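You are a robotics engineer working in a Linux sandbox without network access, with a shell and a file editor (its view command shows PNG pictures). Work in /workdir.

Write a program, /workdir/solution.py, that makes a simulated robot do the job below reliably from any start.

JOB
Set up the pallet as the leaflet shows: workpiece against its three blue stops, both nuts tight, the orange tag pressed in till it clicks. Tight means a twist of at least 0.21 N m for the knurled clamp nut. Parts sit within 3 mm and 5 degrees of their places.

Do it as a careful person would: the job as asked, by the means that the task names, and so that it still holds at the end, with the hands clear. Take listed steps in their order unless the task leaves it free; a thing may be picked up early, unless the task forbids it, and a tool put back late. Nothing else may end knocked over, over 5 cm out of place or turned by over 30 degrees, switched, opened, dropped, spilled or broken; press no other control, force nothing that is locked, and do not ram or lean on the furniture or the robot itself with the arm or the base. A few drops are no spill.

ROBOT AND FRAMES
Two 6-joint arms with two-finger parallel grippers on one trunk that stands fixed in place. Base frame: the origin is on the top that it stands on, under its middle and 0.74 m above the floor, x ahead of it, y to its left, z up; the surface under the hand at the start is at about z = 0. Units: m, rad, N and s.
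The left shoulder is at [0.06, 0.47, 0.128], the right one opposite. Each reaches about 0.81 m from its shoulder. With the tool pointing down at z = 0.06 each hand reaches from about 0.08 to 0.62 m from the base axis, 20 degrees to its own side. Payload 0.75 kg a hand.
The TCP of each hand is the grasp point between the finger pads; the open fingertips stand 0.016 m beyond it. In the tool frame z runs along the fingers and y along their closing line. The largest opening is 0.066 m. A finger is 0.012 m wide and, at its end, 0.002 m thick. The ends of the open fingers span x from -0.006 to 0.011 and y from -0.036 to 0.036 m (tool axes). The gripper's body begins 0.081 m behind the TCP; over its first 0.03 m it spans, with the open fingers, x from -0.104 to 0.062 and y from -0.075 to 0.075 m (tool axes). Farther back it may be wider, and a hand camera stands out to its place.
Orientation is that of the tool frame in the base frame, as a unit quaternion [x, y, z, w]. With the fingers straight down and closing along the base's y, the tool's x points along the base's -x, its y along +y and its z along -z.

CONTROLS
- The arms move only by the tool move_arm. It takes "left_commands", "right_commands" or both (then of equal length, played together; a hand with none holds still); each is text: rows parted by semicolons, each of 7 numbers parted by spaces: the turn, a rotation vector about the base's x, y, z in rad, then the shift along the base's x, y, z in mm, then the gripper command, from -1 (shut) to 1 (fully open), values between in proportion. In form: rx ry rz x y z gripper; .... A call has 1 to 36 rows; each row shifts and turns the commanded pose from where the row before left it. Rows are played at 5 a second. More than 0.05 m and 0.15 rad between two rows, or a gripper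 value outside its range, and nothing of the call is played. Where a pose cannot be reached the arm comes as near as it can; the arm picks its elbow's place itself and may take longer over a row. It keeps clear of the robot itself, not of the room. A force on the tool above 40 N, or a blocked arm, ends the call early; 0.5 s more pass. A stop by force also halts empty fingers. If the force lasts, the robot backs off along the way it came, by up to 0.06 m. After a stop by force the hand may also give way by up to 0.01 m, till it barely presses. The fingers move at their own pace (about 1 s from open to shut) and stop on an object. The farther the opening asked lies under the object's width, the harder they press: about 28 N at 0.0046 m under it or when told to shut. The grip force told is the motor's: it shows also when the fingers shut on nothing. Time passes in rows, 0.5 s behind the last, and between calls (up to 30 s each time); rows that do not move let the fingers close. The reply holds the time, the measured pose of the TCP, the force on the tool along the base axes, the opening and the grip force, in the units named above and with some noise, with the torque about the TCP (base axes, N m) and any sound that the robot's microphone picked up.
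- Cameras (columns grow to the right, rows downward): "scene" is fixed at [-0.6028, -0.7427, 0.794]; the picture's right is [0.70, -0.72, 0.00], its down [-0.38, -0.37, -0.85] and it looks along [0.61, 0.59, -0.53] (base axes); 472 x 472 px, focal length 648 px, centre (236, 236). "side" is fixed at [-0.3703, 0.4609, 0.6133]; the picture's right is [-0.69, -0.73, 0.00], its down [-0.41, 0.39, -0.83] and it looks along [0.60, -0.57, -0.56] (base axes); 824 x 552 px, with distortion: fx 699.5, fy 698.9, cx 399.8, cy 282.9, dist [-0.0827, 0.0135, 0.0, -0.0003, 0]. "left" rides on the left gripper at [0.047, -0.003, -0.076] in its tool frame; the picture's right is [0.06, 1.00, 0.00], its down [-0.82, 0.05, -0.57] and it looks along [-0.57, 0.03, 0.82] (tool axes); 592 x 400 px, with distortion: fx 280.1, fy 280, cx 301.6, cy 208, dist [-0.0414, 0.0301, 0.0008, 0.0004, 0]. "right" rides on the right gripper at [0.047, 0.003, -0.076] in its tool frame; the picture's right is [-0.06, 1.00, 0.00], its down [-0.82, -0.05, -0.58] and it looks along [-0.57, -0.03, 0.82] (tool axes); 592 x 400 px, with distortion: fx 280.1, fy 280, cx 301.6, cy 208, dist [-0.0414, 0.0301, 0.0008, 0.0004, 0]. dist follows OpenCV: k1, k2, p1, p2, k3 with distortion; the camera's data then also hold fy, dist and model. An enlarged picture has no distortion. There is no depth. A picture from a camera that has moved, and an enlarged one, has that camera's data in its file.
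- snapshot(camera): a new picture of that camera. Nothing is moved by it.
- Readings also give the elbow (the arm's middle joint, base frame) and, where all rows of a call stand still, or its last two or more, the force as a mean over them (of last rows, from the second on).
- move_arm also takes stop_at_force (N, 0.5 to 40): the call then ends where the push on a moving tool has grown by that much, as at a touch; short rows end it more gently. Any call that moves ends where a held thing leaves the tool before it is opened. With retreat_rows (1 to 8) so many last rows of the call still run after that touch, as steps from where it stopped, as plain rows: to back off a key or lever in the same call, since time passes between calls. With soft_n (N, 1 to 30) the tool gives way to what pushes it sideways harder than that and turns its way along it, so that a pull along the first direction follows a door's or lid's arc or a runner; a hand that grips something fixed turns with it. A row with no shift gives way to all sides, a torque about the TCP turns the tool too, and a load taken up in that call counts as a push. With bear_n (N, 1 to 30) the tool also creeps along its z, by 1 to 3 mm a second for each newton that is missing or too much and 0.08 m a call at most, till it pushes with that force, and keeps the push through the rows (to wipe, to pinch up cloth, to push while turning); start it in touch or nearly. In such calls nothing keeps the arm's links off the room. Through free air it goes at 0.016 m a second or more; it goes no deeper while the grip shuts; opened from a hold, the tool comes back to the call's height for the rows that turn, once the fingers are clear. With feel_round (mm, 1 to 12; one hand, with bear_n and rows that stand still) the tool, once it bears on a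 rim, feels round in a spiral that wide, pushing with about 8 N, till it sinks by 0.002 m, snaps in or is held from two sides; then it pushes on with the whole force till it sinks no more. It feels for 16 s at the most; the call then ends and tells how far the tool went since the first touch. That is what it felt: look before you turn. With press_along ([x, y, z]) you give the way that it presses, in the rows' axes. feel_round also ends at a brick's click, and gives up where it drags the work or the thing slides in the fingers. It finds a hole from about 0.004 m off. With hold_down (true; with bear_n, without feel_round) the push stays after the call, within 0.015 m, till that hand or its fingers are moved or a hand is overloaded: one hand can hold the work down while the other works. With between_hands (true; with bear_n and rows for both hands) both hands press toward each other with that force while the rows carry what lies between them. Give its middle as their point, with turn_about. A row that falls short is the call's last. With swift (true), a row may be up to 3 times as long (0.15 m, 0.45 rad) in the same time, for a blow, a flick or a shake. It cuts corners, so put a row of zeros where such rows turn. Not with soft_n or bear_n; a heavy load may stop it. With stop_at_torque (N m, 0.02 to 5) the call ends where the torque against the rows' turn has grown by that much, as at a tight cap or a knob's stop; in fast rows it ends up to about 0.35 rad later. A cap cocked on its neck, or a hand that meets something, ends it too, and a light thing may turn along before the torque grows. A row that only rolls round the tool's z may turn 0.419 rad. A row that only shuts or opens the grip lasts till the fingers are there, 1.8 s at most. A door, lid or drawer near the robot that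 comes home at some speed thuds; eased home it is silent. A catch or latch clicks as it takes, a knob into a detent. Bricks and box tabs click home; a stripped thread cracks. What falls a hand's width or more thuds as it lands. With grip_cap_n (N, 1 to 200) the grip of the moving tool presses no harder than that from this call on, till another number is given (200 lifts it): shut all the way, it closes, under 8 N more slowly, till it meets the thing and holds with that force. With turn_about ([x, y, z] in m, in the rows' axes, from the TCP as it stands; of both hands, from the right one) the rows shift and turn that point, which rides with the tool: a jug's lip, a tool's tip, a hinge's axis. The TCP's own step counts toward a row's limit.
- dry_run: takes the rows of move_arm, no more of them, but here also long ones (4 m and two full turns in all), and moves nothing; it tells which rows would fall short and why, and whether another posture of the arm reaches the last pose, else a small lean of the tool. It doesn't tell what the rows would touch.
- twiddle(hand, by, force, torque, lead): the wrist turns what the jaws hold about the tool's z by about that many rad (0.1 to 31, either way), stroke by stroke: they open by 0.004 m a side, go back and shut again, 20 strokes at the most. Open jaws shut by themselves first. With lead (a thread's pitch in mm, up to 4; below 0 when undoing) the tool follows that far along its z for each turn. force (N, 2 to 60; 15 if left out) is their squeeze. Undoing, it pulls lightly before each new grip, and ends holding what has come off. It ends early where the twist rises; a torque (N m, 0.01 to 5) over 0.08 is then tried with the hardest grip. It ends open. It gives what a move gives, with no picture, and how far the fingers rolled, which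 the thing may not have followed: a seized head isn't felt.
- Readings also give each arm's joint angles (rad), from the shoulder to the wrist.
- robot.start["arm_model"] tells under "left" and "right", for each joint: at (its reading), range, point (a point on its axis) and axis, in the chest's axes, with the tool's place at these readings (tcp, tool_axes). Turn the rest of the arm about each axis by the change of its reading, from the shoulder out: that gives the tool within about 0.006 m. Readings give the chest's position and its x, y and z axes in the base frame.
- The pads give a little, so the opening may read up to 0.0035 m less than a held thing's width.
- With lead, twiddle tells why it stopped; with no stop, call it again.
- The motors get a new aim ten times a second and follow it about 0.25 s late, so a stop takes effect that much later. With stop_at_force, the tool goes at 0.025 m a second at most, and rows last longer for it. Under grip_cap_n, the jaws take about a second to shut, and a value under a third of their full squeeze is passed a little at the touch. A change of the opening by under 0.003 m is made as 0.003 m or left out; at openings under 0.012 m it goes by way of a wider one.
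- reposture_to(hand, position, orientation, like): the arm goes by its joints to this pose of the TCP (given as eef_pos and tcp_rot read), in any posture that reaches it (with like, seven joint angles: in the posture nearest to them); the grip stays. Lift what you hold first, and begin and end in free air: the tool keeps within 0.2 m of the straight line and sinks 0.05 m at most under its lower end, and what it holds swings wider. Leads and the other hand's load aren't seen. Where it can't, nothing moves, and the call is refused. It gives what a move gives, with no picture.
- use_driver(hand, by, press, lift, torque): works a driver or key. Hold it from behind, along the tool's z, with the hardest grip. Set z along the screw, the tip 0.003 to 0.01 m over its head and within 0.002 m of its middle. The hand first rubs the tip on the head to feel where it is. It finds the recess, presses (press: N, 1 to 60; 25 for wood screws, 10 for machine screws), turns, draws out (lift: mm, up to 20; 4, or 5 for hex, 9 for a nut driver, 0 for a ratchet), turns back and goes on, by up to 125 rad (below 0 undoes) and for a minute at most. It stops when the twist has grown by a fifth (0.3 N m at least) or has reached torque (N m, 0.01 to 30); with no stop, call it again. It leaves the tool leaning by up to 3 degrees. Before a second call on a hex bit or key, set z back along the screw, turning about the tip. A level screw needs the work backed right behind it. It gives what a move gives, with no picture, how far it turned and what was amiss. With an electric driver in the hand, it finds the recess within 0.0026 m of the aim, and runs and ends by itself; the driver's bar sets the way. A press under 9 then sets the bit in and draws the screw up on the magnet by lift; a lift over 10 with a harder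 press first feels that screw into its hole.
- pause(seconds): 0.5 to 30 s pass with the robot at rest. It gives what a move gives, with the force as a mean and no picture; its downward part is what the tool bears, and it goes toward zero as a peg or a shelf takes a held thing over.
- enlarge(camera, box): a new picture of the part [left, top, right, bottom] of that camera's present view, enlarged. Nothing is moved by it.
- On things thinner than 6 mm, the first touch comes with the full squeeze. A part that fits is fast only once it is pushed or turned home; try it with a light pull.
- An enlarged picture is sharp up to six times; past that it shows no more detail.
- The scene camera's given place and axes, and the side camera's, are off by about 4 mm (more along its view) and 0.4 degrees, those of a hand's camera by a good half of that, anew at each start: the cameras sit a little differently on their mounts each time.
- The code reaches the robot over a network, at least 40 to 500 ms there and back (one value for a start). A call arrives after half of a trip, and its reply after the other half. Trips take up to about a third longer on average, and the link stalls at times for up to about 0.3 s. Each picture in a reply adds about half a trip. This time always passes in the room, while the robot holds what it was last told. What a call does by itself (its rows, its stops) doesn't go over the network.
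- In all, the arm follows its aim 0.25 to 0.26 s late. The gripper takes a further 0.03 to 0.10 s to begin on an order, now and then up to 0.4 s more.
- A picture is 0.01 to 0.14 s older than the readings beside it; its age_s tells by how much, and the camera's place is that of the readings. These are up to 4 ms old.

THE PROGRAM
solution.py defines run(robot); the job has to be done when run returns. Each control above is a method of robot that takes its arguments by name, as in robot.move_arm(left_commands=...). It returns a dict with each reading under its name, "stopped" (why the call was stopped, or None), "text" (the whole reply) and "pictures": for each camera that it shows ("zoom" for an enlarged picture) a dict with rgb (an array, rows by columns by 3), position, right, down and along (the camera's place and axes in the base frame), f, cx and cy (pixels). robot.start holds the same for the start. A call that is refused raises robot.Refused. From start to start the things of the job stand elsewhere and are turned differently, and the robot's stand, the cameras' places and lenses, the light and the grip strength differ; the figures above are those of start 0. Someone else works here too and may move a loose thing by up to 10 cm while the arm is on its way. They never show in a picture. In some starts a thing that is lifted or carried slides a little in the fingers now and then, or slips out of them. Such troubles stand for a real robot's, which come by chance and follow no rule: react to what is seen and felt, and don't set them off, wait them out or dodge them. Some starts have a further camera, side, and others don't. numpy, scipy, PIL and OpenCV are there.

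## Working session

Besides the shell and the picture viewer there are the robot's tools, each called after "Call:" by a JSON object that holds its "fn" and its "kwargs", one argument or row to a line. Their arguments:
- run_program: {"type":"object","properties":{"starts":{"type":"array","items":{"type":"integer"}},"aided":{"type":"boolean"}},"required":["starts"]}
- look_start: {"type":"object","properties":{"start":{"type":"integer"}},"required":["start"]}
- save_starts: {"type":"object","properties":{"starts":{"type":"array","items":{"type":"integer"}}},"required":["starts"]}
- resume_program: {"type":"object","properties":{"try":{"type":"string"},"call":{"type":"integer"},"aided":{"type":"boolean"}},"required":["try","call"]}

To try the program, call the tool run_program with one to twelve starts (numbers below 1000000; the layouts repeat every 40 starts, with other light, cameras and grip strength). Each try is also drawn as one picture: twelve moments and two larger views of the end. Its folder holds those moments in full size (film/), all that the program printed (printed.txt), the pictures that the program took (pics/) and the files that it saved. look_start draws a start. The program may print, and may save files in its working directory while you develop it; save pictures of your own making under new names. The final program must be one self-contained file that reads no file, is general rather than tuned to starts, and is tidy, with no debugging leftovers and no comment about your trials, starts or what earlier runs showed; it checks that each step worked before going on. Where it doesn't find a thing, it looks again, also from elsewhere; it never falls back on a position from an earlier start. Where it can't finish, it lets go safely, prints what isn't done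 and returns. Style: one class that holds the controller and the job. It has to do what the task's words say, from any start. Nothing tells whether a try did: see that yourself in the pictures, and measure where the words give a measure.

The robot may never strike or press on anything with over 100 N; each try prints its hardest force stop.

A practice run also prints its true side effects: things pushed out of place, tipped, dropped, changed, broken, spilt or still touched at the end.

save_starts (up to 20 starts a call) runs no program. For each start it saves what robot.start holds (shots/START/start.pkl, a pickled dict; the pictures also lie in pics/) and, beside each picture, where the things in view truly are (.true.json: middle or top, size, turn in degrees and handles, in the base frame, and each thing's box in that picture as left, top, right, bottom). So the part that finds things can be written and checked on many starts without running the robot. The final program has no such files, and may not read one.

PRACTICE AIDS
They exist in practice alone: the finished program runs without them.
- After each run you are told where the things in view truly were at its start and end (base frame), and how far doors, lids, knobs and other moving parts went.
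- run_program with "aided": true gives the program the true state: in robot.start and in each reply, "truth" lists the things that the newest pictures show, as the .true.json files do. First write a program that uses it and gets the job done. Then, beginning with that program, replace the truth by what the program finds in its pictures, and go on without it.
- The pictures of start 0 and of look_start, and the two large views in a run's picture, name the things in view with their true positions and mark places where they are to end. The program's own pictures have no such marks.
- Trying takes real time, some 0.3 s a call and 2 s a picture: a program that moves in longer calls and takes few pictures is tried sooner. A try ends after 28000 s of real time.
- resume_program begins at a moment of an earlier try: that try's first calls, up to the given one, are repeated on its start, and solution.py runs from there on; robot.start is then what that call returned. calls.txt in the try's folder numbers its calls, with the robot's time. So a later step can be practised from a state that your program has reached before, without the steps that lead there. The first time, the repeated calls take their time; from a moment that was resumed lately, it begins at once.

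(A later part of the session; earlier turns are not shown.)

```bash
cd /workdir; python3 -c "
import json,glob,pickle
for s in range(20):
    d=json.load(open(f'shots/{s}/pics/000_scene.true.json'))
    st=pickle.load(open(f'shots/{s}/start.pkl','rb'))
    print('START',s, list(st['pictures'].keys()) if 'pictures' in st else [k for k in st if k in('scene','side')], st['left_eef_pos'], st['right_eef_pos'], st['arm_model']['left']['point'][1], st['arm_model']['right']['point'][1], st['chest position'])
    print('   '+' | '.join(f\"{t['name'][:6]} {t['centre'][0]:.3f},{t['centre'][1]:.3f},{t['centre'][2]:.3f} y{t['yaw']:.0f}\"+(f\" T{t['tilt']}\" if t['tilt'] else '') for t in d['things']))
"
```

```text
START 0 ['scene', 'right', 'left', 'side'] [0.3334, 0.1202, 0.2205] [0.3135, -0.1621, 0.2177] [0.06, 0.47, 0.0] [0.06, -0.47, 0.0] [0.0002, -0.0, 0.128]
   grid p 0.188,-0.051,0.047 y0 | rest p 0.280,0.134,0.013 y37 | rest p 0.072,0.181,0.013 y180 | rest p 0.106,0.129,0.022 y-90 | stop p 0.280,0.241,0.022 y133 | stop p 0.197,0.098,0.022 y7 | stop p 0.073,0.129,0.022 y-91 | heel p 0.244,0.221,0.038 y-90 | heel p 0.244,0.175,0.038 y-90 | datum  0.152,0.221,0.031 y-90 | datum  0.152,0.175,0.031 y-90 | alumin 0.228,-0.285,0.025 y-126 | strap  0.135,-0.217,0.019 y-99 | thick  0.072,-0.175,0.023 y-99 | strap  0.129,-0.257,0.019 y-99 | thick  0.056,-0.277,0.023 y-99
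START 1 ['scene', 'right', 'left', 'side'] [0.3451, 0.0781, 0.219] [0.3515, -0.2259, 0.2456] [0.06, 0.47, 0.0] [0.06, -0.47, 0.0] [-0.0001, 0.0002, 0.1279]
   grid p 0.145,-0.040,0.047 y-90 | rest p 0.140,0.254,0.013 y175 | rest p 0.106,0.175,0.022 y-90 | rest p 0.106,0.129,0.022 y-90 | stop p 0.278,0.215,0.022 y4 | stop p 0.203,0.097,0.022 y154 | stop p 0.198,0.129,0.031 y-90 | heel p 0.237,0.287,0.009 y-179 T90 | heel p 0.244,0.175,0.038 y-90 | datum  0.152,0.221,0.031 y-90 | datum  0.152,0.175,0.031 y-90 | alumin 0.246,-0.303,0.025 y-104 | strap  0.155,-0.260,0.019 y-104 | thick  0.096,-0.212,0.023 y-104 | strap  0.146,-0.298,0.019 y-104 | thick  0.071,-0.313,0.023 y-104
START 2 ['scene', 'right', 'left', 'side'] [0.3343, 0.1125, 0.2197] [0.2935, -0.1984, 0.3087] [0.06, 0.47, 0.0] [0.06, -0.47, 0.0] [-0.0, 0.0, 0.1281]
   grid p 0.145,-0.040,0.047 y-90 | rest p 0.122,0.253,0.013 y-2 | rest p 0.106,0.175,0.022 y-90 | rest p 0.106,0.129,0.022 y-90 | stop p 0.198,0.221,0.031 y-90 | stop p 0.245,0.072,0.008 y-180 T90 | stop p 0.198,0.129,0.031 y-90 | heel p 0.310,0.226,0.009 y-91 T90 | heel p 0.244,0.175,0.038 y-90 | datum  0.152,0.221,0.031 y-90 | datum  0.152,0.175,0.031 y-90 | alumin 0.266,-0.267,0.025 y-97 | strap  0.170,-0.235,0.019 y-97 | thick  0.106,-0.195,0.023 y-97 | strap  0.196,-0.323,0.019 y-1 | thick  0.093,-0.299,0.023 y-97
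START 3 ['scene', 'right', 'left', 'side'] [0.3268, 0.1378, 0.2568] [0.3072, -0.1763, 0.2801] [0.06, 0.47, 0.0] [0.06, -0.47, 0.0] [0.0002, -0.0, 0.1278]
   grid p 0.145,-0.040,0.047 y-90 | rest p 0.106,0.221,0.022 y-90 | rest p 0.106,0.175,0.022 y-90 | rest p 0.106,0.129,0.022 y-90 | stop p 0.168,0.255,0.022 y176 | stop p 0.230,0.098,0.022 y161 | stop p 0.186,0.089,0.018 y50 T47 | heel p 0.280,0.134,0.030 y109 | heel p 0.244,0.175,0.038 y-90 | datum  0.152,0.221,0.031 y-90 | datum  0.073,0.145,0.022 y-98 | alumin 0.257,-0.279,0.025 y-97 | strap  0.161,-0.247,0.019 y-97 | thick  0.096,-0.207,0.023 y-97 | strap  0.156,-0.287,0.019 y-97 | thick  0.084,-0.310,0.023 y-97
START 4 ['scene', 'right', 'left', 'side'] [0.3335, 0.1162, 0.2195] [0.3721, -0.1886, 0.2161] [0.06, 0.47, 0.0] [0.06, -0.47, 0.0] [-0.0001, -0.0, 0.128]
   grid p 0.145,-0.040,0.047 y-90 | rest p 0.106,0.221,0.022 y-90 | rest p 0.106,0.175,0.022 y-90 | rest p 0.026,0.123,0.013 y51 T180 | stop p 0.198,0.221,0.031 y-90 | stop p 0.198,0.175,0.031 y-90 | stop p 0.238,0.081,0.008 y-159 T90 | heel p 0.177,0.255,0.030 y144 | heel p 0.244,0.175,0.038 y-90 | datum  0.152,0.221,0.031 y-90 | datum  0.152,0.175,0.031 y-90 | alumin 0.243,-0.265,0.025 y-113 | strap  0.139,-0.249,0.019 y-99 | thick  0.076,-0.206,0.023 y-99 | strap  0.133,-0.288,0.019 y-99 | thick  0.060,-0.309,0.023 y-99
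START 5 ['scene', 'right', 'left', 'side'] [0.333, 0.1175, 0.215] [0.3786, -0.2793, 0.2172] [0.06, 0.47, 0.0] [0.06, -0.47, 0.0] [0.0, -0.0, 0.128]
   grid p 0.145,-0.040,0.047 y-90 | rest p 0.089,0.255,0.013 y17 | rest p 0.052,0.145,0.010 y86 T90 | rest p 0.106,0.129,0.022 y-90 | stop p 0.278,0.185,0.022 y138 | stop p 0.198,0.175,0.031 y-90 | stop p 0.072,0.106,0.022 y-99 | heel p 0.308,0.227,0.009 y84 T90 | heel p 0.244,0.175,0.038 y-90 | datum  0.113,0.097,0.022 y-2 | datum  0.211,0.091,0.008 y-121 T90 | alumin 0.190,-0.265,0.025 y-92 | strap  0.091,-0.242,0.019 y-92 | thick  0.023,-0.208,0.023 y-92 | strap  0.090,-0.282,0.019 y-92 | thick  0.020,-0.312,0.023 y-92
START 6 ['scene', 'right', 'left', 'side'] [0.3355, 0.106, 0.2403] [0.3846, -0.2968, 0.2171] [0.06, 0.47, 0.0] [0.06, -0.47, 0.0] [0.0001, 0.0002, 0.128]
   grid p 0.145,-0.040,0.047 y-90 | rest p 0.286,0.057,0.013 y5 T180 | rest p 0.106,0.175,0.022 y-90 | rest p 0.106,0.129,0.022 y-90 | stop p 0.279,0.153,0.022 y96 | stop p 0.198,0.175,0.031 y-90 | stop p 0.198,0.129,0.031 y-90 | heel p 0.208,0.255,0.030 y-95 | heel p 0.244,0.175,0.038 y-90 | datum  0.152,0.221,0.031 y-90 | datum  0.152,0.175,0.031 y-90 | alumin 0.244,-0.247,0.025 y-80 | strap  0.143,-0.244,0.019 y-80 | thick  0.070,-0.224,0.023 y-80 | strap  0.150,-0.283,0.019 y-80 | thick  0.087,-0.326,0.023 y-80
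START 7 ['scene', 'right', 'left', 'side'] [0.344, 0.0796, 0.2352] [0.3157, -0.1591, 0.2481] [0.06, 0.47, 0.0] [0.06, -0.47, 0.0] [0.0, -0.0001, 0.1279]
   grid p 0.145,-0.040,0.047 y-90 | rest p 0.030,0.224,0.013 y-10 T180 | rest p 0.027,0.118,0.013 y84 T180 | rest p 0.106,0.129,0.022 y-90 | stop p 0.146,0.271,0.008 y-3 T90 | stop p 0.198,0.175,0.031 y-90 | stop p 0.198,0.129,0.031 y-90 | heel p 0.244,0.221,0.038 y-90 | heel p 0.244,0.175,0.038 y-90 | datum  0.277,0.101,0.022 y-102 | datum  0.152,0.175,0.031 y-90 | alumin 0.263,-0.282,0.025 y-102 | strap  0.171,-0.241,0.019 y-102 | thick  0.110,-0.195,0.023 y-102 | strap  0.162,-0.280,0.019 y-102 | thick  0.088,-0.297,0.023 y-102
START 8 ['scene', 'right', 'left', 'side'] [0.3384, 0.0971, 0.2153] [0.2915, -0.201, 0.2915] [0.06, 0.47, 0.0] [0.06, -0.47, 0.0] [0.0001, 0.0001, 0.1282]
   grid p 0.145,-0.040,0.047 y-90 | rest p 0.077,0.293,0.013 y105 T180 | rest p 0.106,0.175,0.022 y-90 | rest p 0.108,0.084,0.010 y-4 T90 | stop p 0.280,0.221,0.022 y-112 | stop p 0.198,0.175,0.031 y-90 | stop p 0.072,0.140,0.022 y-24 | heel p 0.244,0.221,0.038 y-90 | heel p 0.244,0.175,0.038 y-90 | datum  0.152,0.221,0.031 y-90 | datum  0.152,0.175,0.031 y-90 | alumin 0.271,-0.270,0.025 y-96 | strap  0.175,-0.239,0.019 y-96 | thick  0.109,-0.200,0.023 y-96 | strap  0.170,-0.279,0.019 y-96 | thick  0.098,-0.303,0.023 y-96
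START 9 ['scene', 'right', 'left', 'side'] [0.2768, 0.0767, 0.2676] [0.3176, -0.154, 0.2576] [0.06, 0.47, 0.0] [0.06, -0.47, 0.0] [0.0002, -0.0, 0.1281]
   grid p 0.186,-0.066,0.047 y3 | rest p 0.070,0.114,0.013 y33 | rest p 0.106,0.175,0.022 y-90 | rest p 0.106,0.129,0.022 y-90 | stop p 0.200,0.255,0.022 y77 | stop p 0.198,0.175,0.031 y-90 | stop p 0.198,0.129,0.031 y-90 | heel p 0.244,0.221,0.038 y-90 | heel p 0.244,0.175,0.038 y-90 | datum  0.070,0.174,0.022 y-95 | datum  0.152,0.175,0.031 y-90 | alumin 0.230,-0.277,0.025 y-97 | strap  0.135,-0.245,0.019 y-97 | thick  0.070,-0.204,0.023 y-97 | strap  0.130,-0.284,0.019 y-97 | thick  0.057,-0.308,0.023 y-97
START 10 ['scene', 'right', 'left', 'side'] [0.3313, 0.1218, 0.2468] [0.3126, -0.1655, 0.2722] [0.06, 0.47, 0.0] [0.06, -0.47, 0.0] [-0.0001, 0.0001, 0.1282]
   grid p 0.145,-0.040,0.047 y-90 | rest p 0.071,0.241,0.013 y-107 | rest p 0.106,0.175,0.022 y-90 | rest p 0.106,0.129,0.022 y-90 | stop p 0.277,0.244,0.022 y45 | stop p 0.198,0.175,0.031 y-90 | stop p 0.198,0.129,0.031 y-90 | heel p 0.244,0.221,0.038 y-90 | heel p 0.244,0.175,0.038 y-90 | datum  0.177,0.253,0.022 y138 | datum  0.152,0.175,0.031 y-90 | alumin 0.211,-0.298,0.025 y101 | strap  0.108,-0.255,0.019 y-87 | thick  0.038,-0.227,0.023 y-87 | strap  0.110,-0.295,0.019 y-87 | thick  0.043,-0.331,0.023 y-87
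START 11 ['scene', 'right', 'left', 'side'] [0.3457, 0.0668, 0.2149] [0.3019, -0.1844, 0.2788] [0.06, 0.47, 0.0] [0.06, -0.47, 0.0] [0.0001, -0.0001, 0.1279]
   grid p 0.145,-0.040,0.047 y-90 | rest p 0.106,0.221,0.022 y-90 | rest p 0.106,0.175,0.022 y-90 | rest p 0.248,0.050,0.013 y-121 T180 | stop p 0.278,0.164,0.022 y-158 | stop p 0.198,0.175,0.031 y-90 | stop p 0.198,0.129,0.031 y-90 | heel p 0.171,0.255,0.030 y-56 | heel p 0.244,0.175,0.038 y-90 | datum  0.152,0.221,0.031 y-90 | datum  0.152,0.175,0.031 y-90 | alumin 0.249,-0.257,0.025 y-90 | strap  0.150,-0.237,0.019 y-90 | thick  0.081,-0.206,0.023 y-90 | strap  0.192,-0.321,0.019 y-179 | thick  0.082,-0.310,0.023 y-90
START 12 ['scene', 'right', 'left', 'side'] [0.335, 0.1093, 0.2191] [0.316, -0.1572, 0.2165] [0.06, 0.47, 0.0] [0.06, -0.47, 0.0] [-0.0001, -0.0, 0.128]
   grid p 0.145,-0.040,0.047 y-90 | rest p 0.106,0.221,0.022 y-90 | rest p 0.106,0.175,0.022 y-90 | rest p 0.030,0.176,0.013 y-5 T180 | stop p 0.278,0.246,0.022 y-127 | stop p 0.198,0.175,0.031 y-90 | stop p 0.245,0.073,0.008 y179 T90 | heel p 0.306,0.208,0.009 y-88 T90 | heel p 0.244,0.175,0.038 y-90 | datum  0.152,0.221,0.031 y-90 | datum  0.152,0.175,0.031 y-90 | alumin 0.258,-0.295,0.025 y-103 | strap  0.166,-0.252,0.019 y-103 | thick  0.106,-0.205,0.023 y-103 | strap  0.157,-0.291,0.019 y-103 | thick  0.082,-0.306,0.023 y-103
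START 13 ['scene', 'right', 'left', 'side'] [0.3482, 0.0518, 0.2144] [0.3328, -0.2537, 0.2816] [0.06, 0.47, 0.0] [0.06, -0.47, 0.0] [-0.0, -0.0, 0.1281]
   grid p 0.145,-0.040,0.047 y-90 | rest p 0.106,0.221,0.022 y-90 | rest p 0.106,0.175,0.022 y-90 | rest p 0.106,0.129,0.022 y-90 | stop p 0.198,0.221,0.031 y-90 | stop p 0.198,0.175,0.031 y-90 | stop p 0.255,0.077,0.008 y177 T90 | heel p 0.250,0.252,0.030 y126 | heel p 0.201,0.098,0.030 y27 | datum  0.070,0.223,0.022 y8 | datum  0.152,0.175,0.031 y-90 | alumin 0.200,-0.242,0.025 y-86 | strap  0.100,-0.229,0.019 y-86 | thick  0.029,-0.202,0.023 y-86 | strap  0.103,-0.269,0.019 y-86 | thick  0.036,-0.306,0.023 y-86
START 14 ['scene', 'right', 'left', 'side'] [0.3333, 0.1165, 0.2204] [0.3067, -0.1739, 0.2419] [0.06, 0.47, 0.0] [0.06, -0.47, 0.0] [0.0001, 0.0, 0.1279]
   grid p 0.196,-0.031,0.047 y11 | rest p 0.126,0.213,0.022 y-93 | rest p 0.124,0.167,0.022 y-93 | rest p 0.122,0.121,0.022 y-93 | stop p 0.215,0.255,0.022 y-57 | stop p 0.216,0.163,0.031 y-93 | stop p 0.214,0.117,0.031 y-93 | heel p 0.179,0.253,0.030 y-44 | heel p 0.262,0.160,0.038 y-93 | datum  0.252,0.255,0.022 y-8 | datum  0.170,0.165,0.031 y-93 | alumin 0.223,-0.300,0.025 y-112 | strap  0.139,-0.245,0.019 y-112 | thick  0.086,-0.190,0.023 y-112 | strap  0.124,-0.283,0.019 y-112 | thick  0.048,-0.287,0.023 y-112
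START 15 ['scene', 'right', 'left', 'side'] [0.3336, 0.113, 0.2196] [0.313, -0.1638, 0.2513] [0.06, 0.47, 0.0] [0.06, -0.47, 0.0] [-0.0001, -0.0001, 0.1281]
   grid p 0.145,-0.040,0.047 y-90 | rest p 0.106,0.221,0.022 y-90 | rest p 0.106,0.175,0.022 y-90 | rest p 0.106,0.129,0.022 y-90 | stop p 0.278,0.171,0.022 y-34 | stop p 0.198,0.175,0.031 y-90 | stop p 0.198,0.129,0.031 y-90 | heel p 0.244,0.221,0.038 y-90 | heel p 0.244,0.175,0.038 y-90 | datum  0.160,0.254,0.022 y-75 | datum  0.152,0.175,0.031 y-90 | alumin 0.206,-0.318,0.025 y-102 | strap  0.115,-0.252,0.019 y-96 | thick  0.050,-0.213,0.023 y-96 | strap  0.111,-0.292,0.019 y-96 | thick  0.039,-0.316,0.023 y-96
START 16 ['scene', 'right', 'left', 'side'] [0.33, 0.1303, 0.2201] [0.3673, -0.1989, 0.2164] [0.06, 0.47, 0.0] [0.06, -0.47, 0.0] [0.0001, 0.0, 0.128]
   grid p 0.145,-0.040,0.047 y-90 | rest p 0.106,0.221,0.022 y-90 | rest p 0.106,0.175,0.022 y-90 | rest p 0.106,0.129,0.022 y-90 | stop p 0.207,0.254,0.022 y101 | stop p 0.198,0.175,0.031 y-90 | stop p 0.198,0.129,0.031 y-90 | heel p 0.227,0.097,0.030 y-121 | heel p 0.244,0.175,0.038 y-90 | datum  0.071,0.228,0.022 y0 | datum  0.152,0.175,0.031 y-90 | alumin 0.257,-0.253,0.025 y-80 | strap  0.156,-0.250,0.019 y-80 | thick  0.083,-0.231,0.023 y-80 | strap  0.163,-0.290,0.019 y-80 | thick  0.101,-0.333,0.023 y-80
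START 17 ['scene', 'right', 'left', 'side'] [0.3275, 0.1296, 0.2503] [0.324, -0.1383, 0.2163] [0.06, 0.47, 0.0] [0.06, -0.47, 0.0] [0.0001, 0.0002, 0.1281]
   grid p 0.145,-0.040,0.047 y-90 | rest p 0.106,0.221,0.022 y-90 | rest p 0.106,0.175,0.022 y-90 | rest p 0.099,0.086,0.010 y-135 T90 | stop p 0.139,0.253,0.022 y29 | stop p 0.247,0.075,0.008 y22 T90 | stop p 0.198,0.129,0.031 y-90 | heel p 0.072,0.254,0.030 y-168 | heel p 0.244,0.175,0.038 y-90 | datum  0.240,0.253,0.022 y-136 | datum  0.152,0.175,0.031 y-90 | alumin 0.267,-0.250,0.025 y-89 | strap  0.168,-0.231,0.019 y-89 | thick  0.098,-0.200,0.023 y-89 | strap  0.168,-0.271,0.019 y-89 | thick  0.099,-0.304,0.023 y-89
START 18 ['scene', 'right', 'left', 'side'] [0.3419, 0.0823, 0.2535] [0.3205, -0.1482, 0.217] [0.06, 0.47, 0.0] [0.06, -0.47, 0.0] [0.0, 0.0, 0.1279]
   grid p 0.145,-0.040,0.047 y-90 | rest p 0.106,0.221,0.022 y-90 | rest p 0.106,0.175,0.022 y-90 | rest p 0.010,0.118,0.009 y128 T67 | stop p 0.235,0.275,0.008 y179 T90 | stop p 0.249,0.083,0.008 y33 T90 | stop p 0.198,0.129,0.031 y-90 | heel p 0.244,0.221,0.038 y-90 | heel p 0.244,0.175,0.038 y-90 | datum  0.280,0.146,0.022 y-74 | datum  0.152,0.175,0.031 y-90 | alumin 0.266,-0.286,0.025 y88 | strap  0.177,-0.238,0.019 y-94 | thick  0.110,-0.202,0.023 y-94 | strap  0.174,-0.278,0.019 y-94 | thick  0.103,-0.306,0.023 y-94
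START 19 ['scene', 'right', 'left', 'side'] [0.3274, 0.1369, 0.2196] [0.3066, -0.1772, 0.2878] [0.06, 0.47, 0.0] [0.06, -0.47, 0.0] [0.0, -0.0001, 0.1279]
   grid p 0.145,-0.040,0.047 y-90 | rest p 0.106,0.221,0.022 y-90 | rest p 0.106,0.175,0.022 y-90 | rest p 0.106,0.129,0.022 y-90 | stop p 0.168,0.253,0.022 y-111 | stop p 0.210,0.097,0.022 y-167 | stop p 0.245,0.098,0.022 y-163 | heel p 0.265,0.282,0.009 y175 T90 | heel p 0.244,0.175,0.038 y-90 | datum  0.152,0.221,0.031 y-90 | datum  0.152,0.175,0.031 y-90 | alumin 0.247,-0.256,0.025 y-94 | strap  0.149,-0.229,0.019 y-94 | thick  0.083,-0.192,0.023 y-94 | strap  0.146,-0.269,0.019 y-94 | thick  0.075,-0.296,0.023 y-94
```

```bash
cd /workdir; python3 -c "
import json,glob,pickle
for s in range(20,40):
    d=json.load(open(f'shots/{s}/pics/000_scene.true.json'))
    st=pickle.load(open(f'shots/{s}/start.pkl','rb'))
    print('START',s, list(st['pictures'].keys()))
    print('   '+' | '.join(f\"{t['name'][:4]} {t['centre'][0]*1000:.0f},{t['centre'][1]*1000:.0f},{t['centre'][2]*1000:.0f}\"+(f\" y{t['yaw']:.0f}\" if t['tilt'] or t['name'][:4] in ('grid','alum','stra') else '')+(f\" T{t['tilt']}\" if t['tilt'] else '') for t in d['things']))
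for s in range(40):
    st=pickle.load(open(f'shots/{s}/start.pkl','rb'))
    p=st['pictures']
    print(s,p['scene']['position'],p['scene']['f'],p['scene']['rgb'].shape,p['side']['position'] if 'side' in p else None, p['left']['f'],p['left']['rgb'].shape)
"
cat > solution.py <<'EOF'
import numpy as np, pickle
def run(robot):
    for cam in ('side','scene'):
        pass
    r=robot.enlarge(camera='side', box=[90,70,400,370])
    print(r['text'])
    print({k:(v if k!='rgb' else v.shape) for k,v in r['pictures']['zoom'].items()})
    for b in ([100,160,240,260],[200,90,350,190],[110,230,260,350],[200,170,400,310],[140,330,360,510],[290,250,490,410],[400,220,600,360]):
        r=robot.enlarge(camera='side', box=b)
EOF
```

```text
START 20 ['scene', 'right', 'left', 'side']
   grid 145,-40,47 y-90 | rest 77,239,22 | rest 82,193,22 | rest 87,148,22 | stop 168,249,31 | stop 173,203,31 | stop 199,100,22 | heel 278,164,30 | heel 219,208,38 | datu 274,111,22 | datu 127,198,31 | alum 262,-259,25 y-84 | stra 161,-251,19 y-84 | thic 89,-226,23 | stra 166,-290,19 y-84 | thic 101,-330,23
START 21 ['scene', 'right', 'left', 'side']
   grid 145,-40,47 y-90 | rest 87,234,22 | rest 92,188,22 | rest 97,142,22 | stop 280,228,22 | stop 229,107,8 y6 T90 | stop 188,152,31 | heel 280,173,30 | heel 229,203,38 | datu 133,239,31 | datu 137,193,31 | alum 259,-253,25 y-79 | stra 158,-252,19 y-79 | thic 84,-234,23 | stra 165,-291,19 y-79 | thic 104,-336,23
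START 22 ['scene', 'right', 'left', 'side']
   grid 145,-40,47 y-90 | rest 71,255,13 | rest 106,175,22 | rest 106,129,22 | stop 97,95,22 | stop 198,175,31 | stop 198,129,31 | heel 212,95,30 | heel 244,175,38 | datu 163,96,22 | datu 240,58,8 y10 T90 | alum 256,-262,25 y-85 | stra 156,-250,19 y-85 | thic 84,-224,23 | stra 159,-290,19 y-85 | thic 93,-328,23
START 23 ['scene', 'right', 'left', 'side']
   grid 190,-25,47 y2 | rest 192,255,13 | rest 106,175,22 | rest 253,68,13 y-111 T180 | stop 71,216,22 | stop 198,175,31 | stop 198,129,31 | heel 244,221,38 | heel 212,97,30 | datu 136,275,8 y-179 T90 | datu 152,175,31 | alum 216,-277,25 y-97 | stra 166,-207,19 y-4 | thic 56,-205,23 | stra 115,-285,19 y-97 | thic 43,-308,23
START 24 ['scene', 'right', 'left', 'side']
   grid 145,-40,47 y-90 | rest 106,221,22 | rest 106,175,22 | rest 110,90,10 y180 T90 | stop 198,221,31 | stop 198,175,31 | stop 198,129,31 | heel 311,240,9 y-90 T90 | heel 244,175,38 | datu 152,221,31 | datu 152,175,31 | alum 254,-290,25 y-101 | stra 161,-252,19 y-101 | thic 99,-208,23 | stra 153,-291,19 y-101 | thic 80,-310,23
START 25 ['scene', 'right', 'left', 'side']
   grid 145,-40,47 y-90 | rest 106,221,22 | rest 106,175,22 | rest 106,129,22 | stop 305,242,8 y-91 T90 | stop 226,98,22 | stop 198,129,31 | heel 267,97,30 | heel 244,175,38 | datu 129,254,22 | datu 152,175,31 | alum 178,-232,25 y-77 | stra 83,-245,19 y-87 | thic 12,-217,23 | stra 85,-285,19 y-87 | thic 18,-321,23
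START 26 ['scene', 'right', 'left', 'side']
   grid 145,-40,47 y-90 | rest 106,221,22 | rest 106,175,22 | rest 25,119,13 y-87 T180 | stop 114,255,22 | stop 220,97,22 | stop 198,129,31 | heel 278,182,30 | heel 244,175,38 | datu 297,233,8 y86 T90 | datu 152,175,31 | alum 183,-259,25 y-103 | stra 91,-230,19 y-89 | thic 21,-199,23 | stra 92,-270,19 y-89 | thic 23,-303,23
START 27 ['scene', 'right', 'left', 'side']
   grid 145,-40,47 y-90 | rest 106,221,22 | rest 106,175,22 | rest 106,129,22 | stop 198,221,31 | stop 198,175,31 | stop 244,73,8 y179 T90 | heel 279,200,30 | heel 72,196,30 | datu 196,255,22 | datu 152,175,31 | alum 228,-290,25 y-100 | stra 135,-253,19 y-100 | thic 72,-209,23 | stra 127,-292,19 y-100 | thic 54,-311,23
START 28 ['scene', 'right', 'left', 'side']
   grid 145,-40,47 y-90 | rest 106,224,22 | rest 103,178,22 | rest 100,132,22 | stop 197,219,31 | stop 238,77,8 y16 T90 | stop 192,127,31 | heel 309,203,9 y-94 T90 | heel 241,170,38 | datu 152,221,31 | datu 149,176,31 | alum 209,-274,25 y-93 | stra 111,-250,19 y-93 | thic 44,-214,23 | stra 109,-290,19 y-93 | thic 38,-318,23
START 29 ['scene', 'right', 'left', 'side']
   grid 145,-40,47 y-90 | rest 128,224,22 | rest 32,174,10 y92 T90 | rest 132,132,22 | stop 220,228,31 | stop 222,182,31 | stop 267,98,22 | heel 266,230,38 | heel 268,184,38 | datu 174,226,31 | datu 176,180,31 | alum 274,-277,25 y76 | stra 208,-241,19 y3 | thic 100,-226,23 | stra 89,-271,19 y76 | thic 88,-329,23
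START 30 ['scene', 'right', 'left', 'side']
   grid 145,-40,47 y-90 | rest 106,221,22 | rest 27,173,13 y-150 T180 | rest 106,129,22 | stop 205,251,22 | stop 198,175,31 | stop 198,129,31 | heel 279,235,30 | heel 244,175,38 | datu 277,95,22 | datu 152,175,31 | alum 263,-265,25 y-88 | stra 163,-249,19 y-88 | thic 93,-219,23 | stra 165,-289,19 y-88 | thic 97,-323,23
START 31 ['scene', 'right', 'left', 'side']
   grid 145,-40,47 y-90 | rest 193,254,13 | rest 106,175,22 | rest 212,85,10 y-176 T90 | stop 198,221,31 | stop 198,175,31 | stop 260,68,8 y1 T90 | heel 278,220,30 | heel 244,175,38 | datu 152,221,31 | datu 152,175,31 | alum 262,-260,25 y-85 | stra 162,-248,19 y-85 | thic 90,-222,23 | stra 165,-288,19 y-85 | thic 99,-326,23
START 32 ['scene', 'right', 'left', 'side']
   grid 145,-40,47 y-90 | rest 106,221,22 | rest 106,175,22 | rest 106,129,22 | stop 198,251,22 | stop 198,175,31 | stop 192,89,18 y-46 T47 | heel 280,193,30 | heel 242,66,9 y176 T90 | datu 152,221,31 | datu 152,175,31 | alum 235,-288,25 y-97 | stra 139,-256,19 y-97 | thic 74,-216,23 | stra 134,-296,19 y-97 | thic 62,-320,23
START 33 ['scene', 'right', 'left', 'side']
   grid 145,-40,47 y-90 | rest 271,295,13 y137 T180 | rest 258,47,13 y-25 T180 | rest 106,129,22 | stop 71,245,22 | stop 198,175,31 | stop 198,129,31 | heel 184,253,30 | heel 244,175,38 | datu 152,221,31 | datu 152,175,31 | alum 191,-248,25 y-88 | stra 101,-246,19 y-97 | thic 36,-206,23 | stra 96,-286,19 y-97 | thic 23,-309,23
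START 34 ['scene', 'right', 'left', 'side']
   grid 145,-40,47 y-90 | rest 90,242,22 | rest 92,196,22 | rest 94,150,22 | stop 114,96,22 | stop 184,200,31 | stop 186,154,31 | heel 227,248,38 | heel 230,202,38 | datu 280,131,22 | datu 138,198,31 | alum 227,-298,25 y89 | stra 134,-246,19 y-92 | thic 66,-211,23 | stra 133,-286,19 y-92 | thic 63,-315,23
START 35 ['scene', 'right', 'left', 'side']
   grid 145,-40,47 y-90 | rest 106,221,22 | rest 106,175,22 | rest 109,84,10 y120 T90 | stop 198,221,31 | stop 198,175,31 | stop 198,129,31 | heel 244,221,38 | heel 244,175,38 | datu 149,255,22 | datu 152,175,31 | alum 249,-244,25 y-90 | stra 150,-224,19 y-90 | thic 81,-192,23 | stra 150,-264,19 y-90 | thic 81,-296,23
START 36 ['scene', 'right', 'left', 'side']
   grid 145,-40,47 y-90 | rest 106,221,22 | rest 106,175,22 | rest 107,87,10 y1 T90 | stop 156,252,22 | stop 198,175,31 | stop 198,129,31 | heel 277,109,30 | heel 244,175,38 | datu 71,150,22 | datu 152,175,31 | alum 191,-250,25 y-85 | stra 91,-240,19 y-85 | thic 19,-215,23 | stra 94,-280,19 y-85 | thic 29,-318,23
START 37 ['scene', 'right', 'left', 'side']
   grid 145,-40,47 y-90 | rest 186,254,13 | rest 106,175,22 | rest 106,129,22 | stop 73,242,22 | stop 198,175,31 | stop 198,129,31 | heel 278,245,30 | heel 244,175,38 | datu 152,221,31 | datu 183,98,22 | alum 216,-303,25 y176 | stra 116,-239,19 y-93 | thic 49,-204,23 | stra 113,-279,19 y-93 | thic 43,-307,23
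START 38 ['scene', 'right', 'left', 'side']
   grid 145,-40,47 y-90 | rest 106,221,22 | rest 30,165,13 y99 T180 | rest 106,129,22 | stop 99,253,22 | stop 198,175,31 | stop 198,129,31 | heel 244,221,38 | heel 244,175,38 | datu 152,221,31 | datu 152,175,31 | alum 236,-276,25 y-100 | stra 142,-239,19 y-100 | thic 80,-195,23 | stra 135,-278,19 y-100 | thic 62,-298,23
START 39 ['scene', 'right', 'left', 'side']
   grid 145,-40,47 y-90 | rest 106,221,22 | rest 106,175,22 | rest 101,91,9 y-118 T67 | stop 74,235,22 | stop 198,175,31 | stop 198,129,31 | heel 185,252,30 | heel 244,175,38 | datu 152,221,31 | datu 152,175,31 | alum 237,-300,25 y-106 | stra 147,-253,19 y-106 | thic 90,-203,23 | stra 136,-291,19 y-106 | thic 61,-303,23
0 [-0.6028 -0.7427  0.794 ] 648.4 (472, 472, 3) [-0.3703  0.4609  0.6133] 280.1 (400, 592, 3)
1 [-0.2007  0.4092  0.8317] 582.9 (472, 472, 3) [-0.1796 -0.5611  0.7552] 280.1 (400, 592, 3)
2 [-0.2633  0.3783  0.8037] 515.0 (472, 472, 3) [-0.2269 -0.7855  1.0596] 280.1 (400, 592, 3)
3 [-0.3379  0.4654  1.1308] 648.4 (472, 472, 3) [ 0.3674 -0.6692  0.6422] 280.1 (400, 592, 3)
4 [-0.1405  0.3472  0.8212] 555.0 (472, 472, 3) [-0.2273 -0.6081  1.1028] 280.1 (400, 592, 3)
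5 [-0.1449 -0.5864  0.7609] 508.8 (472, 472, 3) [ 0.3942 -0.8006  1.049 ] 280.1 (400, 592, 3)
6 [-0.1726 -0.6226  0.6496] 531.3 (472, 472, 3) [-0.2816  0.4744  0.6497] 280.1 (400, 592, 3)
7 [-0.5035 -0.8051  0.7656] 648.4 (472, 472, 3) [-0.1987 -1.1336  1.2318] 280.1 (400, 592, 3)
8 [-0.2684  0.4558  0.7185] 539.4 (472, 472, 3) [-0.0871 -0.4323  0.8456] 280.1 (400, 592, 3)
9 [-0.2584 -0.3783  0.8317] 547.9 (472, 472, 3) [-0.2254  0.3466  0.8317] 280.1 (400, 592, 3)
10 [-0.4737 -0.7024  0.9647] 648.4 (472, 472, 3) [-1.0000e-03  3.9800e-02  1.0008e+00] 280.1 (400, 592, 3)
11 [-0.2985 -0.5924  0.6128] 585.1 (472, 472, 3) [ 0.2527 -1.0495  0.7515] 280.1 (400, 592, 3)
12 [-0.27   -0.6229  0.6458] 570.7 (472, 472, 3) [-0.1563  0.3601  0.8591] 280.1 (400, 592, 3)
13 [-0.1824 -0.433   0.8112] 462.7 (472, 472, 3) [-0.1522  0.3996  0.8112] 280.1 (400, 592, 3)
14 [-0.231   0.322   0.8245] 439.0 (472, 472, 3) [-0.1401 -0.6608  0.6552] 280.1 (400, 592, 3)
15 [-0.2508 -0.628   1.1358] 648.4 (472, 472, 3) [ 0.271  -0.7598  0.5723] 280.1 (400, 592, 3)
16 [-0.33    0.4288  0.6442] 440.5 (472, 472, 3) [-0.1099 -0.6006  0.7092] 280.1 (400, 592, 3)
17 [-0.222  -0.3621  0.848 ] 505.5 (472, 472, 3) [-0.3728  0.4427  1.1336] 280.1 (400, 592, 3)
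18 [-0.2795 -0.5365  0.6832] 572.0 (472, 472, 3) [-0.104   0.4     0.8574] 280.1 (400, 592, 3)
19 [-0.1619  0.4195  0.8549] 600.6 (472, 472, 3) [-0.166  -0.4353  0.8549] 280.1 (400, 592, 3)
20 [-0.247  -0.5528  0.7168] 538.4 (472, 472, 3) [ 0.2758 -0.993   0.8632] 280.1 (400, 592, 3)
21 [-0.3203  0.4183  0.6644] 431.4 (472, 472, 3) [-0.1303 -0.6476  0.6645] 280.1 (400, 592, 3)
22 [-0.1796  0.3689  0.8308] 517.6 (472, 472, 3) [-0.1524 -0.4657  0.8308] 280.1 (400, 592, 3)
23 [-0.1207 -0.4467  0.8545] 472.3 (472, 472, 3) [-0.2338  0.352   0.8439] 280.1 (400, 592, 3)
24 [-0.3744 -0.6137  1.1262] 648.4 (472, 472, 3) [-0.115   0.4318  0.8531] 280.1 (400, 592, 3)
25 [-0.1973 -0.5209  0.845 ] 502.2 (472, 472, 3) [-0.2612  0.4061  0.845 ] 280.1 (400, 592, 3)
26 [-0.4041 -0.5312  1.1484] 648.4 (472, 472, 3) [-0.1105  0.4316  0.866 ] 280.1 (400, 592, 3)
27 [-0.182   0.4346  0.7874] 523.3 (472, 472, 3) [-0.2445 -0.4729  0.7874] 280.1 (400, 592, 3)
28 [-0.2743 -0.5705  0.7334] 553.7 (472, 472, 3) [-0.2304 -0.1736  1.3253] 280.1 (400, 592, 3)
29 [-0.3594  0.4569  0.5864] 506.9 (472, 472, 3) [-0.1244 -0.5775  0.7425] 280.1 (400, 592, 3)
30 [-0.1954  0.4171  0.7733] 550.0 (472, 472, 3) [-0.1831 -0.501   0.7733] 280.1 (400, 592, 3)
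31 [-0.273  -0.5883  0.5831] 555.1 (472, 472, 3) [-0.1245  0.4144  0.786 ] 280.1 (400, 592, 3)
32 [-0.2525  0.3865  0.7717] 505.7 (472, 472, 3) [-0.1767 -0.6326  0.6653] 280.1 (400, 592, 3)
33 [-0.2327 -0.5745  0.7606] 508.1 (472, 472, 3) [ 0.3668 -1.0256  0.7904] 280.1 (400, 592, 3)
34 [-0.4107 -0.5989  1.0427] 648.4 (472, 472, 3) [-0.091   0.4444  0.7828] 280.1 (400, 592, 3)
35 [-0.2796 -0.382   0.7604] 436.5 (472, 472, 3) [-0.21    0.3942  0.7604] 280.1 (400, 592, 3)
36 [-0.3852 -0.6723  1.0084] 648.4 (472, 472, 3) [-0.1369  0.386   0.8228] 280.1 (400, 592, 3)
37 [-0.3806 -0.6613  1.0906] 628.5 (472, 472, 3) [ 0.3647 -0.512   0.8253] 280.1 (400, 592, 3)
38 [-0.4429 -0.5861  1.096 ] 648.4 (472, 472, 3) [-0.1227  0.4666  0.8289] 280.1 (400, 592, 3)
39 [-0.1439 -0.6355  0.7548] 553.7 (472, 472, 3) [-0.7045 -0.8729  1.3063] 280.1 (400, 592, 3)
```

Call:
{"fn": "run_program", "kwargs": {
  "starts": [0]
}}

```text
start 0: the program ran to its end; ended at 2 s after 8 calls; force stops 0; side effects: none; picture: runs/004_start0/film.png
truly, at the start (base frame, m): grid pallet middle [0.188, -0.051, 0.047], turned 0.0 degrees; rest pad middle [0.28, 0.134, 0.013], turned 37.0 degrees; rest pad middle [0.072, 0.181, 0.013], turned 180.0 degrees; rest pad middle [0.106, 0.129, 0.022], turned -90.0 degrees; stop pin middle [0.28, 0.241, 0.022], turned 133.0 degrees; stop pin middle [0.197, 0.098, 0.022], turned 7.0 degrees; stop pin middle [0.073, 0.129, 0.022], turned -91.0 degrees; heel post middle [0.244, 0.221, 0.038], turned -90.0 degrees; heel post middle [0.244, 0.175, 0.038], turned -90.0 degrees; datum ball middle [0.152, 0.221, 0.031], turned -90.0 degrees; datum ball middle [0.152, 0.175, 0.031], turned -90.0 degrees; aluminium workpiece middle [0.228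, -0.285, 0.025], turned -126.0 degrees; strap clamp middle [0.135, -0.217, 0.019], turned -99.0 degrees; thick washer middle [0.072, -0.175, 0.023], turned -99.0 degrees; strap clamp middle [0.129, -0.257, 0.019], turned -99.0 degrees; thick washer middle [0.056, -0.277, 0.023], turned -99.0 degrees
truly, at the end (base frame, m): grid pallet middle [0.188, -0.051, 0.047], turned 0.0 degrees; rest pad middle [0.28, 0.134, 0.013], turned 37.0 degrees; rest pad middle [0.072, 0.181, 0.013], turned 180.0 degrees; rest pad middle [0.106, 0.129, 0.022], turned -90.0 degrees; stop pin middle [0.28, 0.241, 0.022], turned 133.0 degrees; stop pin middle [0.197, 0.098, 0.022], turned 7.0 degrees; stop pin middle [0.073, 0.129, 0.022], turned -91.0 degrees; heel post middle [0.244, 0.221, 0.038], turned -90.0 degrees; heel post middle [0.244, 0.175, 0.038], turned -90.0 degrees; datum ball middle [0.152, 0.221, 0.031], turned -90.0 degrees; datum ball middle [0.152, 0.175, 0.031], turned -90.0 degrees; aluminium workpiece middle [0.228, -0.285, 0.025], turned -126.0 degrees; strap clamp middle [0.135, -0.217, 0.019], turned -99.0 degrees; thick washer middle [0.072, -0.175, 0.023], turned -99.0 degrees; strap clamp middle [0.129, -0.257, 0.019], turned -99.0 degrees; thick washer middle [0.056, -0.277, 0.023], turned -99.0 degrees
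1.79 times; it has an f, cx and cy of its own
{'position': array([-0.3703,  0.4609,  0.6133]), 'right': array([-0.6886, -0.7252,  0.    ]), 'down': array([-0.4067,  0.3862, -0.8279]), 'along': array([ 0.6004, -0.5701, -0.5609]), 'f': 1252.1, 'cx': 695.6, 'cy': 390.5, 'age_s': 0.032, 'rgb': (549, 824, 3)}
```

```bash
cd /workdir; ls -R runs/004_start0; cat runs/004_start0/calls.txt
```

```text
runs/004_start0:
calls.txt
film
film.png
pics
printed.txt
solution.py

runs/004_start0/film:
00_0s.png
01_0s.png
02_0s.png
03_0s.png
04_0s.png
05_0s.png
06_2s.png
07_2s.png
08_2s.png
09_2s.png
10_2s.png
11_2s.png

runs/004_start0/pics:
000_left.json
000_left.png
000_right.json
000_right.png
000_scene.json
000_scene.png
000_side.json
000_side.png
001_zoom.json
001_zoom.png
002_zoom.json
002_zoom.png
003_zoom.json
003_zoom.png
004_zoom.json
004_zoom.png
005_zoom.json
005_zoom.png
006_zoom.json
006_zoom.png
007_zoom.json
007_zoom.png
008_zoom.json
008_zoom.png
1 0.1 s enlarge
2 0.3 s enlarge
3 0.5 s enlarge
4 0.7 s enlarge
5 0.9 s enlarge
6 1.1 s enlarge
7 1.3 s enlarge
8 1.5 s enlarge
```

View /workdir/runs/004_start0/film.png

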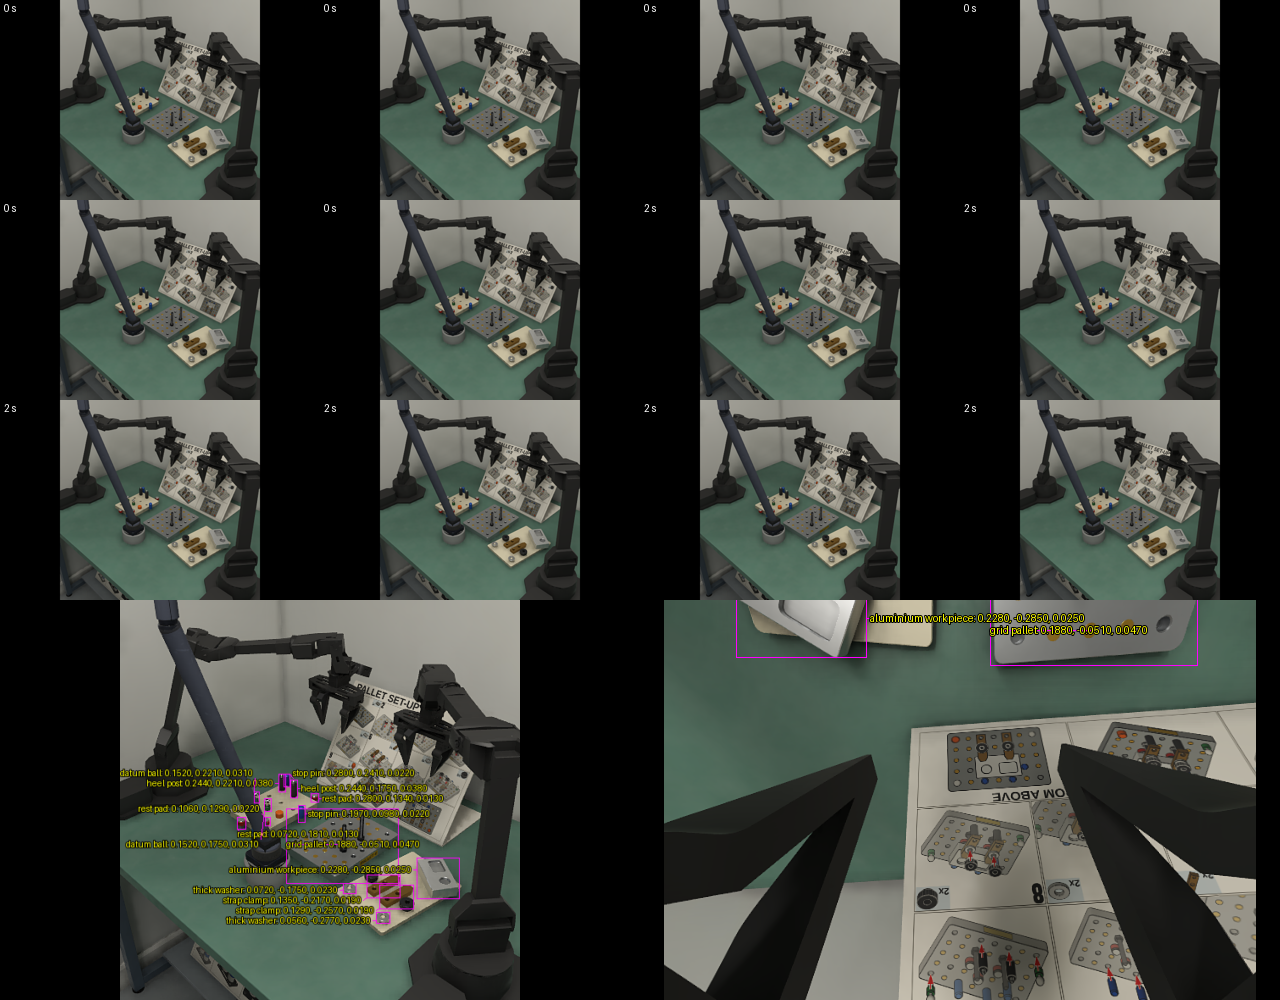

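View /workdir/runs/004_start0/pics/001_zoom.png

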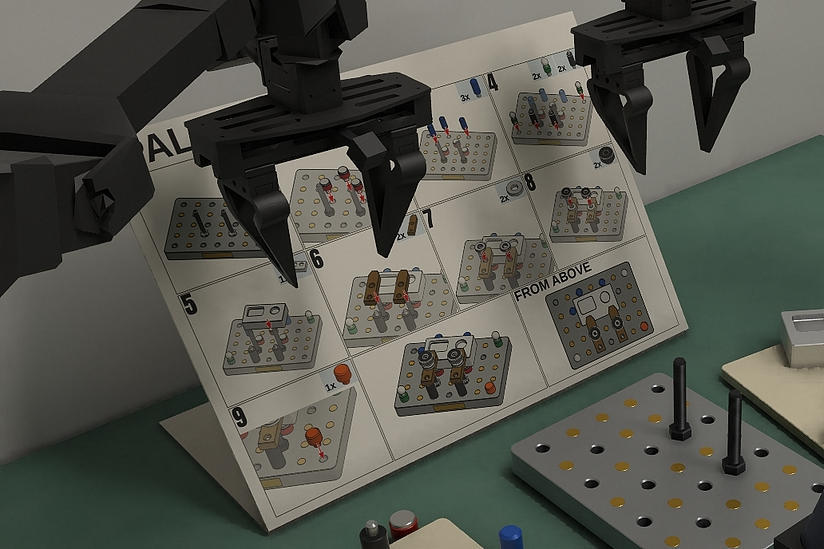

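View /workdir/runs/004_start0/pics/005_zoom.png

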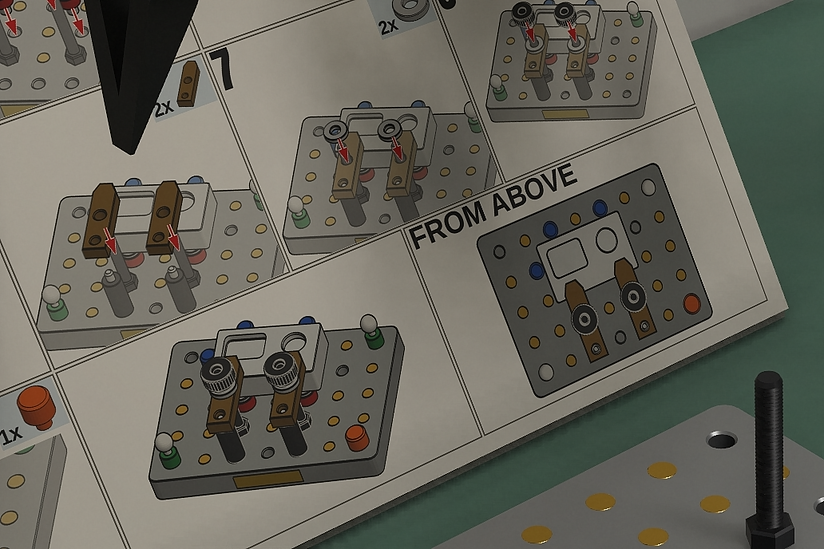

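View /workdir/runs/004_start0/pics/006_zoom.png

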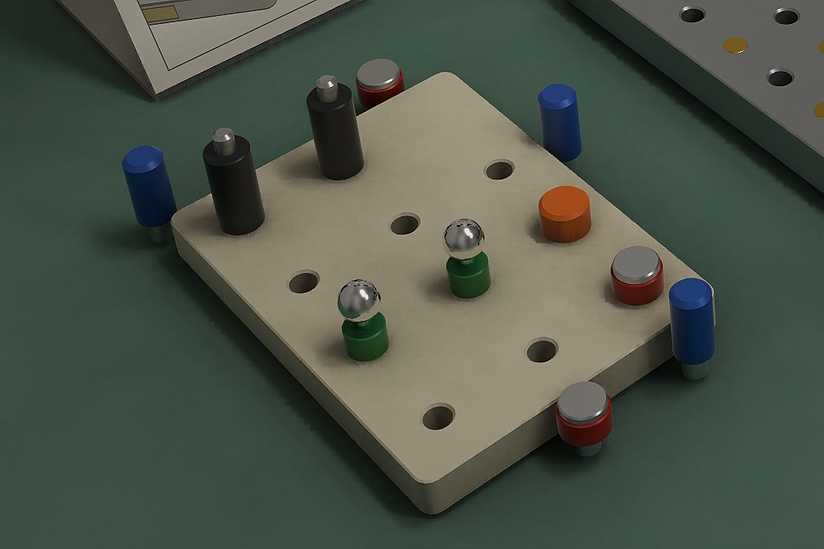

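View /workdir/runs/004_start0/pics/007_zoom.png

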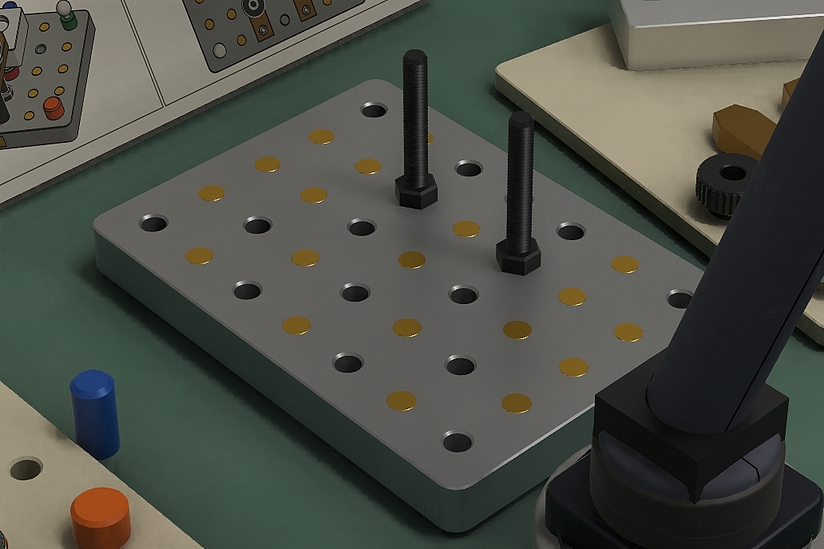

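```bash
cd /workdir; mkdir -p dev; cat > dev/base0.py <<'EOF'
import numpy as np, pickle, os
from scipy.spatial.transform import Rotation as Rot
DOWN=np.array([[-1.,0,0],[0,1,0],[0,0,-1]])
def Rz(a): return Rot.from_rotvec([0,0,np.radians(a)]).as_matrix()
def Ry(a): return Rot.from_rotvec([0,np.radians(a),0]).as_matrix()
def Rx(a): return Rot.from_rotvec([np.radians(a),0,0]).as_matrix()
class X:
    def __init__(s,robot):
        s.robot=robot; s.r=robot.start; s.log=[]
        s.cmd={h:s.pose(h) for h in('left','right')}
        s.g={'left':1.,'right':1.}
    def pose(s,h):
        return np.array(s.r[h+'_eef_pos']),Rot.from_quat(s.r[h+'_tcp_rot']).as_matrix()
    def rec(s,tag,r):
        s.r=r if 'left_eef_pos' in r else s.r
        s.log.append((tag,r)); return r
    def go(s,h,p,R=None,g=None,step=0.04,**kw):
        p0,R0=s.cmd[h]; p=np.array(p,float)
        if R is None: R=R0
        if g is not None: s.g[h]=g
        rv=Rot.from_matrix(R@R0.T).as_rotvec(); d=p-p0
        n=max(1,int(np.ceil(max(np.linalg.norm(d)/step,np.linalg.norm(rv)/0.14))))
        row=' '.join('%.5f'%v for v in list(rv/n)+list(d/n*1000)+[s.g[h]])
        r=s.robot.move_arm(**{h+'_commands':';'.join([row]*n)},**kw)
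        s.cmd[h]=(p,R); s.rec('go',r)
        q,Q=s.pose(h)
        print(h,'cmd',np.round(p*1000,1),'err',np.round((q-p)*1000,1),np.round(np.degrees(Rot.from_matrix(Q@R.T).as_rotvec()),1),'F',r[h+'_ft_force'],r['stopped'],list(r['pictures']),'t',r['clock'])
        return r
    def snap(s,c): return s.rec('snap',s.robot.snapshot(camera=c))
    def zoom(s,c,b): return s.rec('zoom',s.robot.enlarge(camera=c,box=b))
    def save(s): pickle.dump(s.log,open('log.pkl','wb'))
EOF
cat dev/base0.py > solution.py; cat >> solution.py <<'EOF'
def run(robot):
    x=X(robot)
    print(os.getcwd(), [t['name'] for t in robot.start.get('truth',[])])
    r=x.go('right',[0.22,-0.30,0.25],DOWN)
    print(r['text']); print(r.keys())
    x.go('left',[0.27,0.0,0.26],DOWN)
    x.go('left',[0.27,0.0,0.26],Ry(-20)@DOWN)
    x.snap('left')
    for b in ([100,0,300,135],[296,0,496,135],[100,100,300,235],[296,100,496,235]):
        x.zoom('left',b)
    x.go('left',[0.2,0.3,0.25],DOWN)
    x.snap('scene'); x.snap('side')
    for b in ([90,150,230,243],[170,130,310,223],[240,95,380,188],[120,215,260,308],[250,150,390,243],[130,265,270,358],[270,200,410,293]):
        x.zoom('side',b)
    x.save()
EOF
```

```text
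(no output)
```

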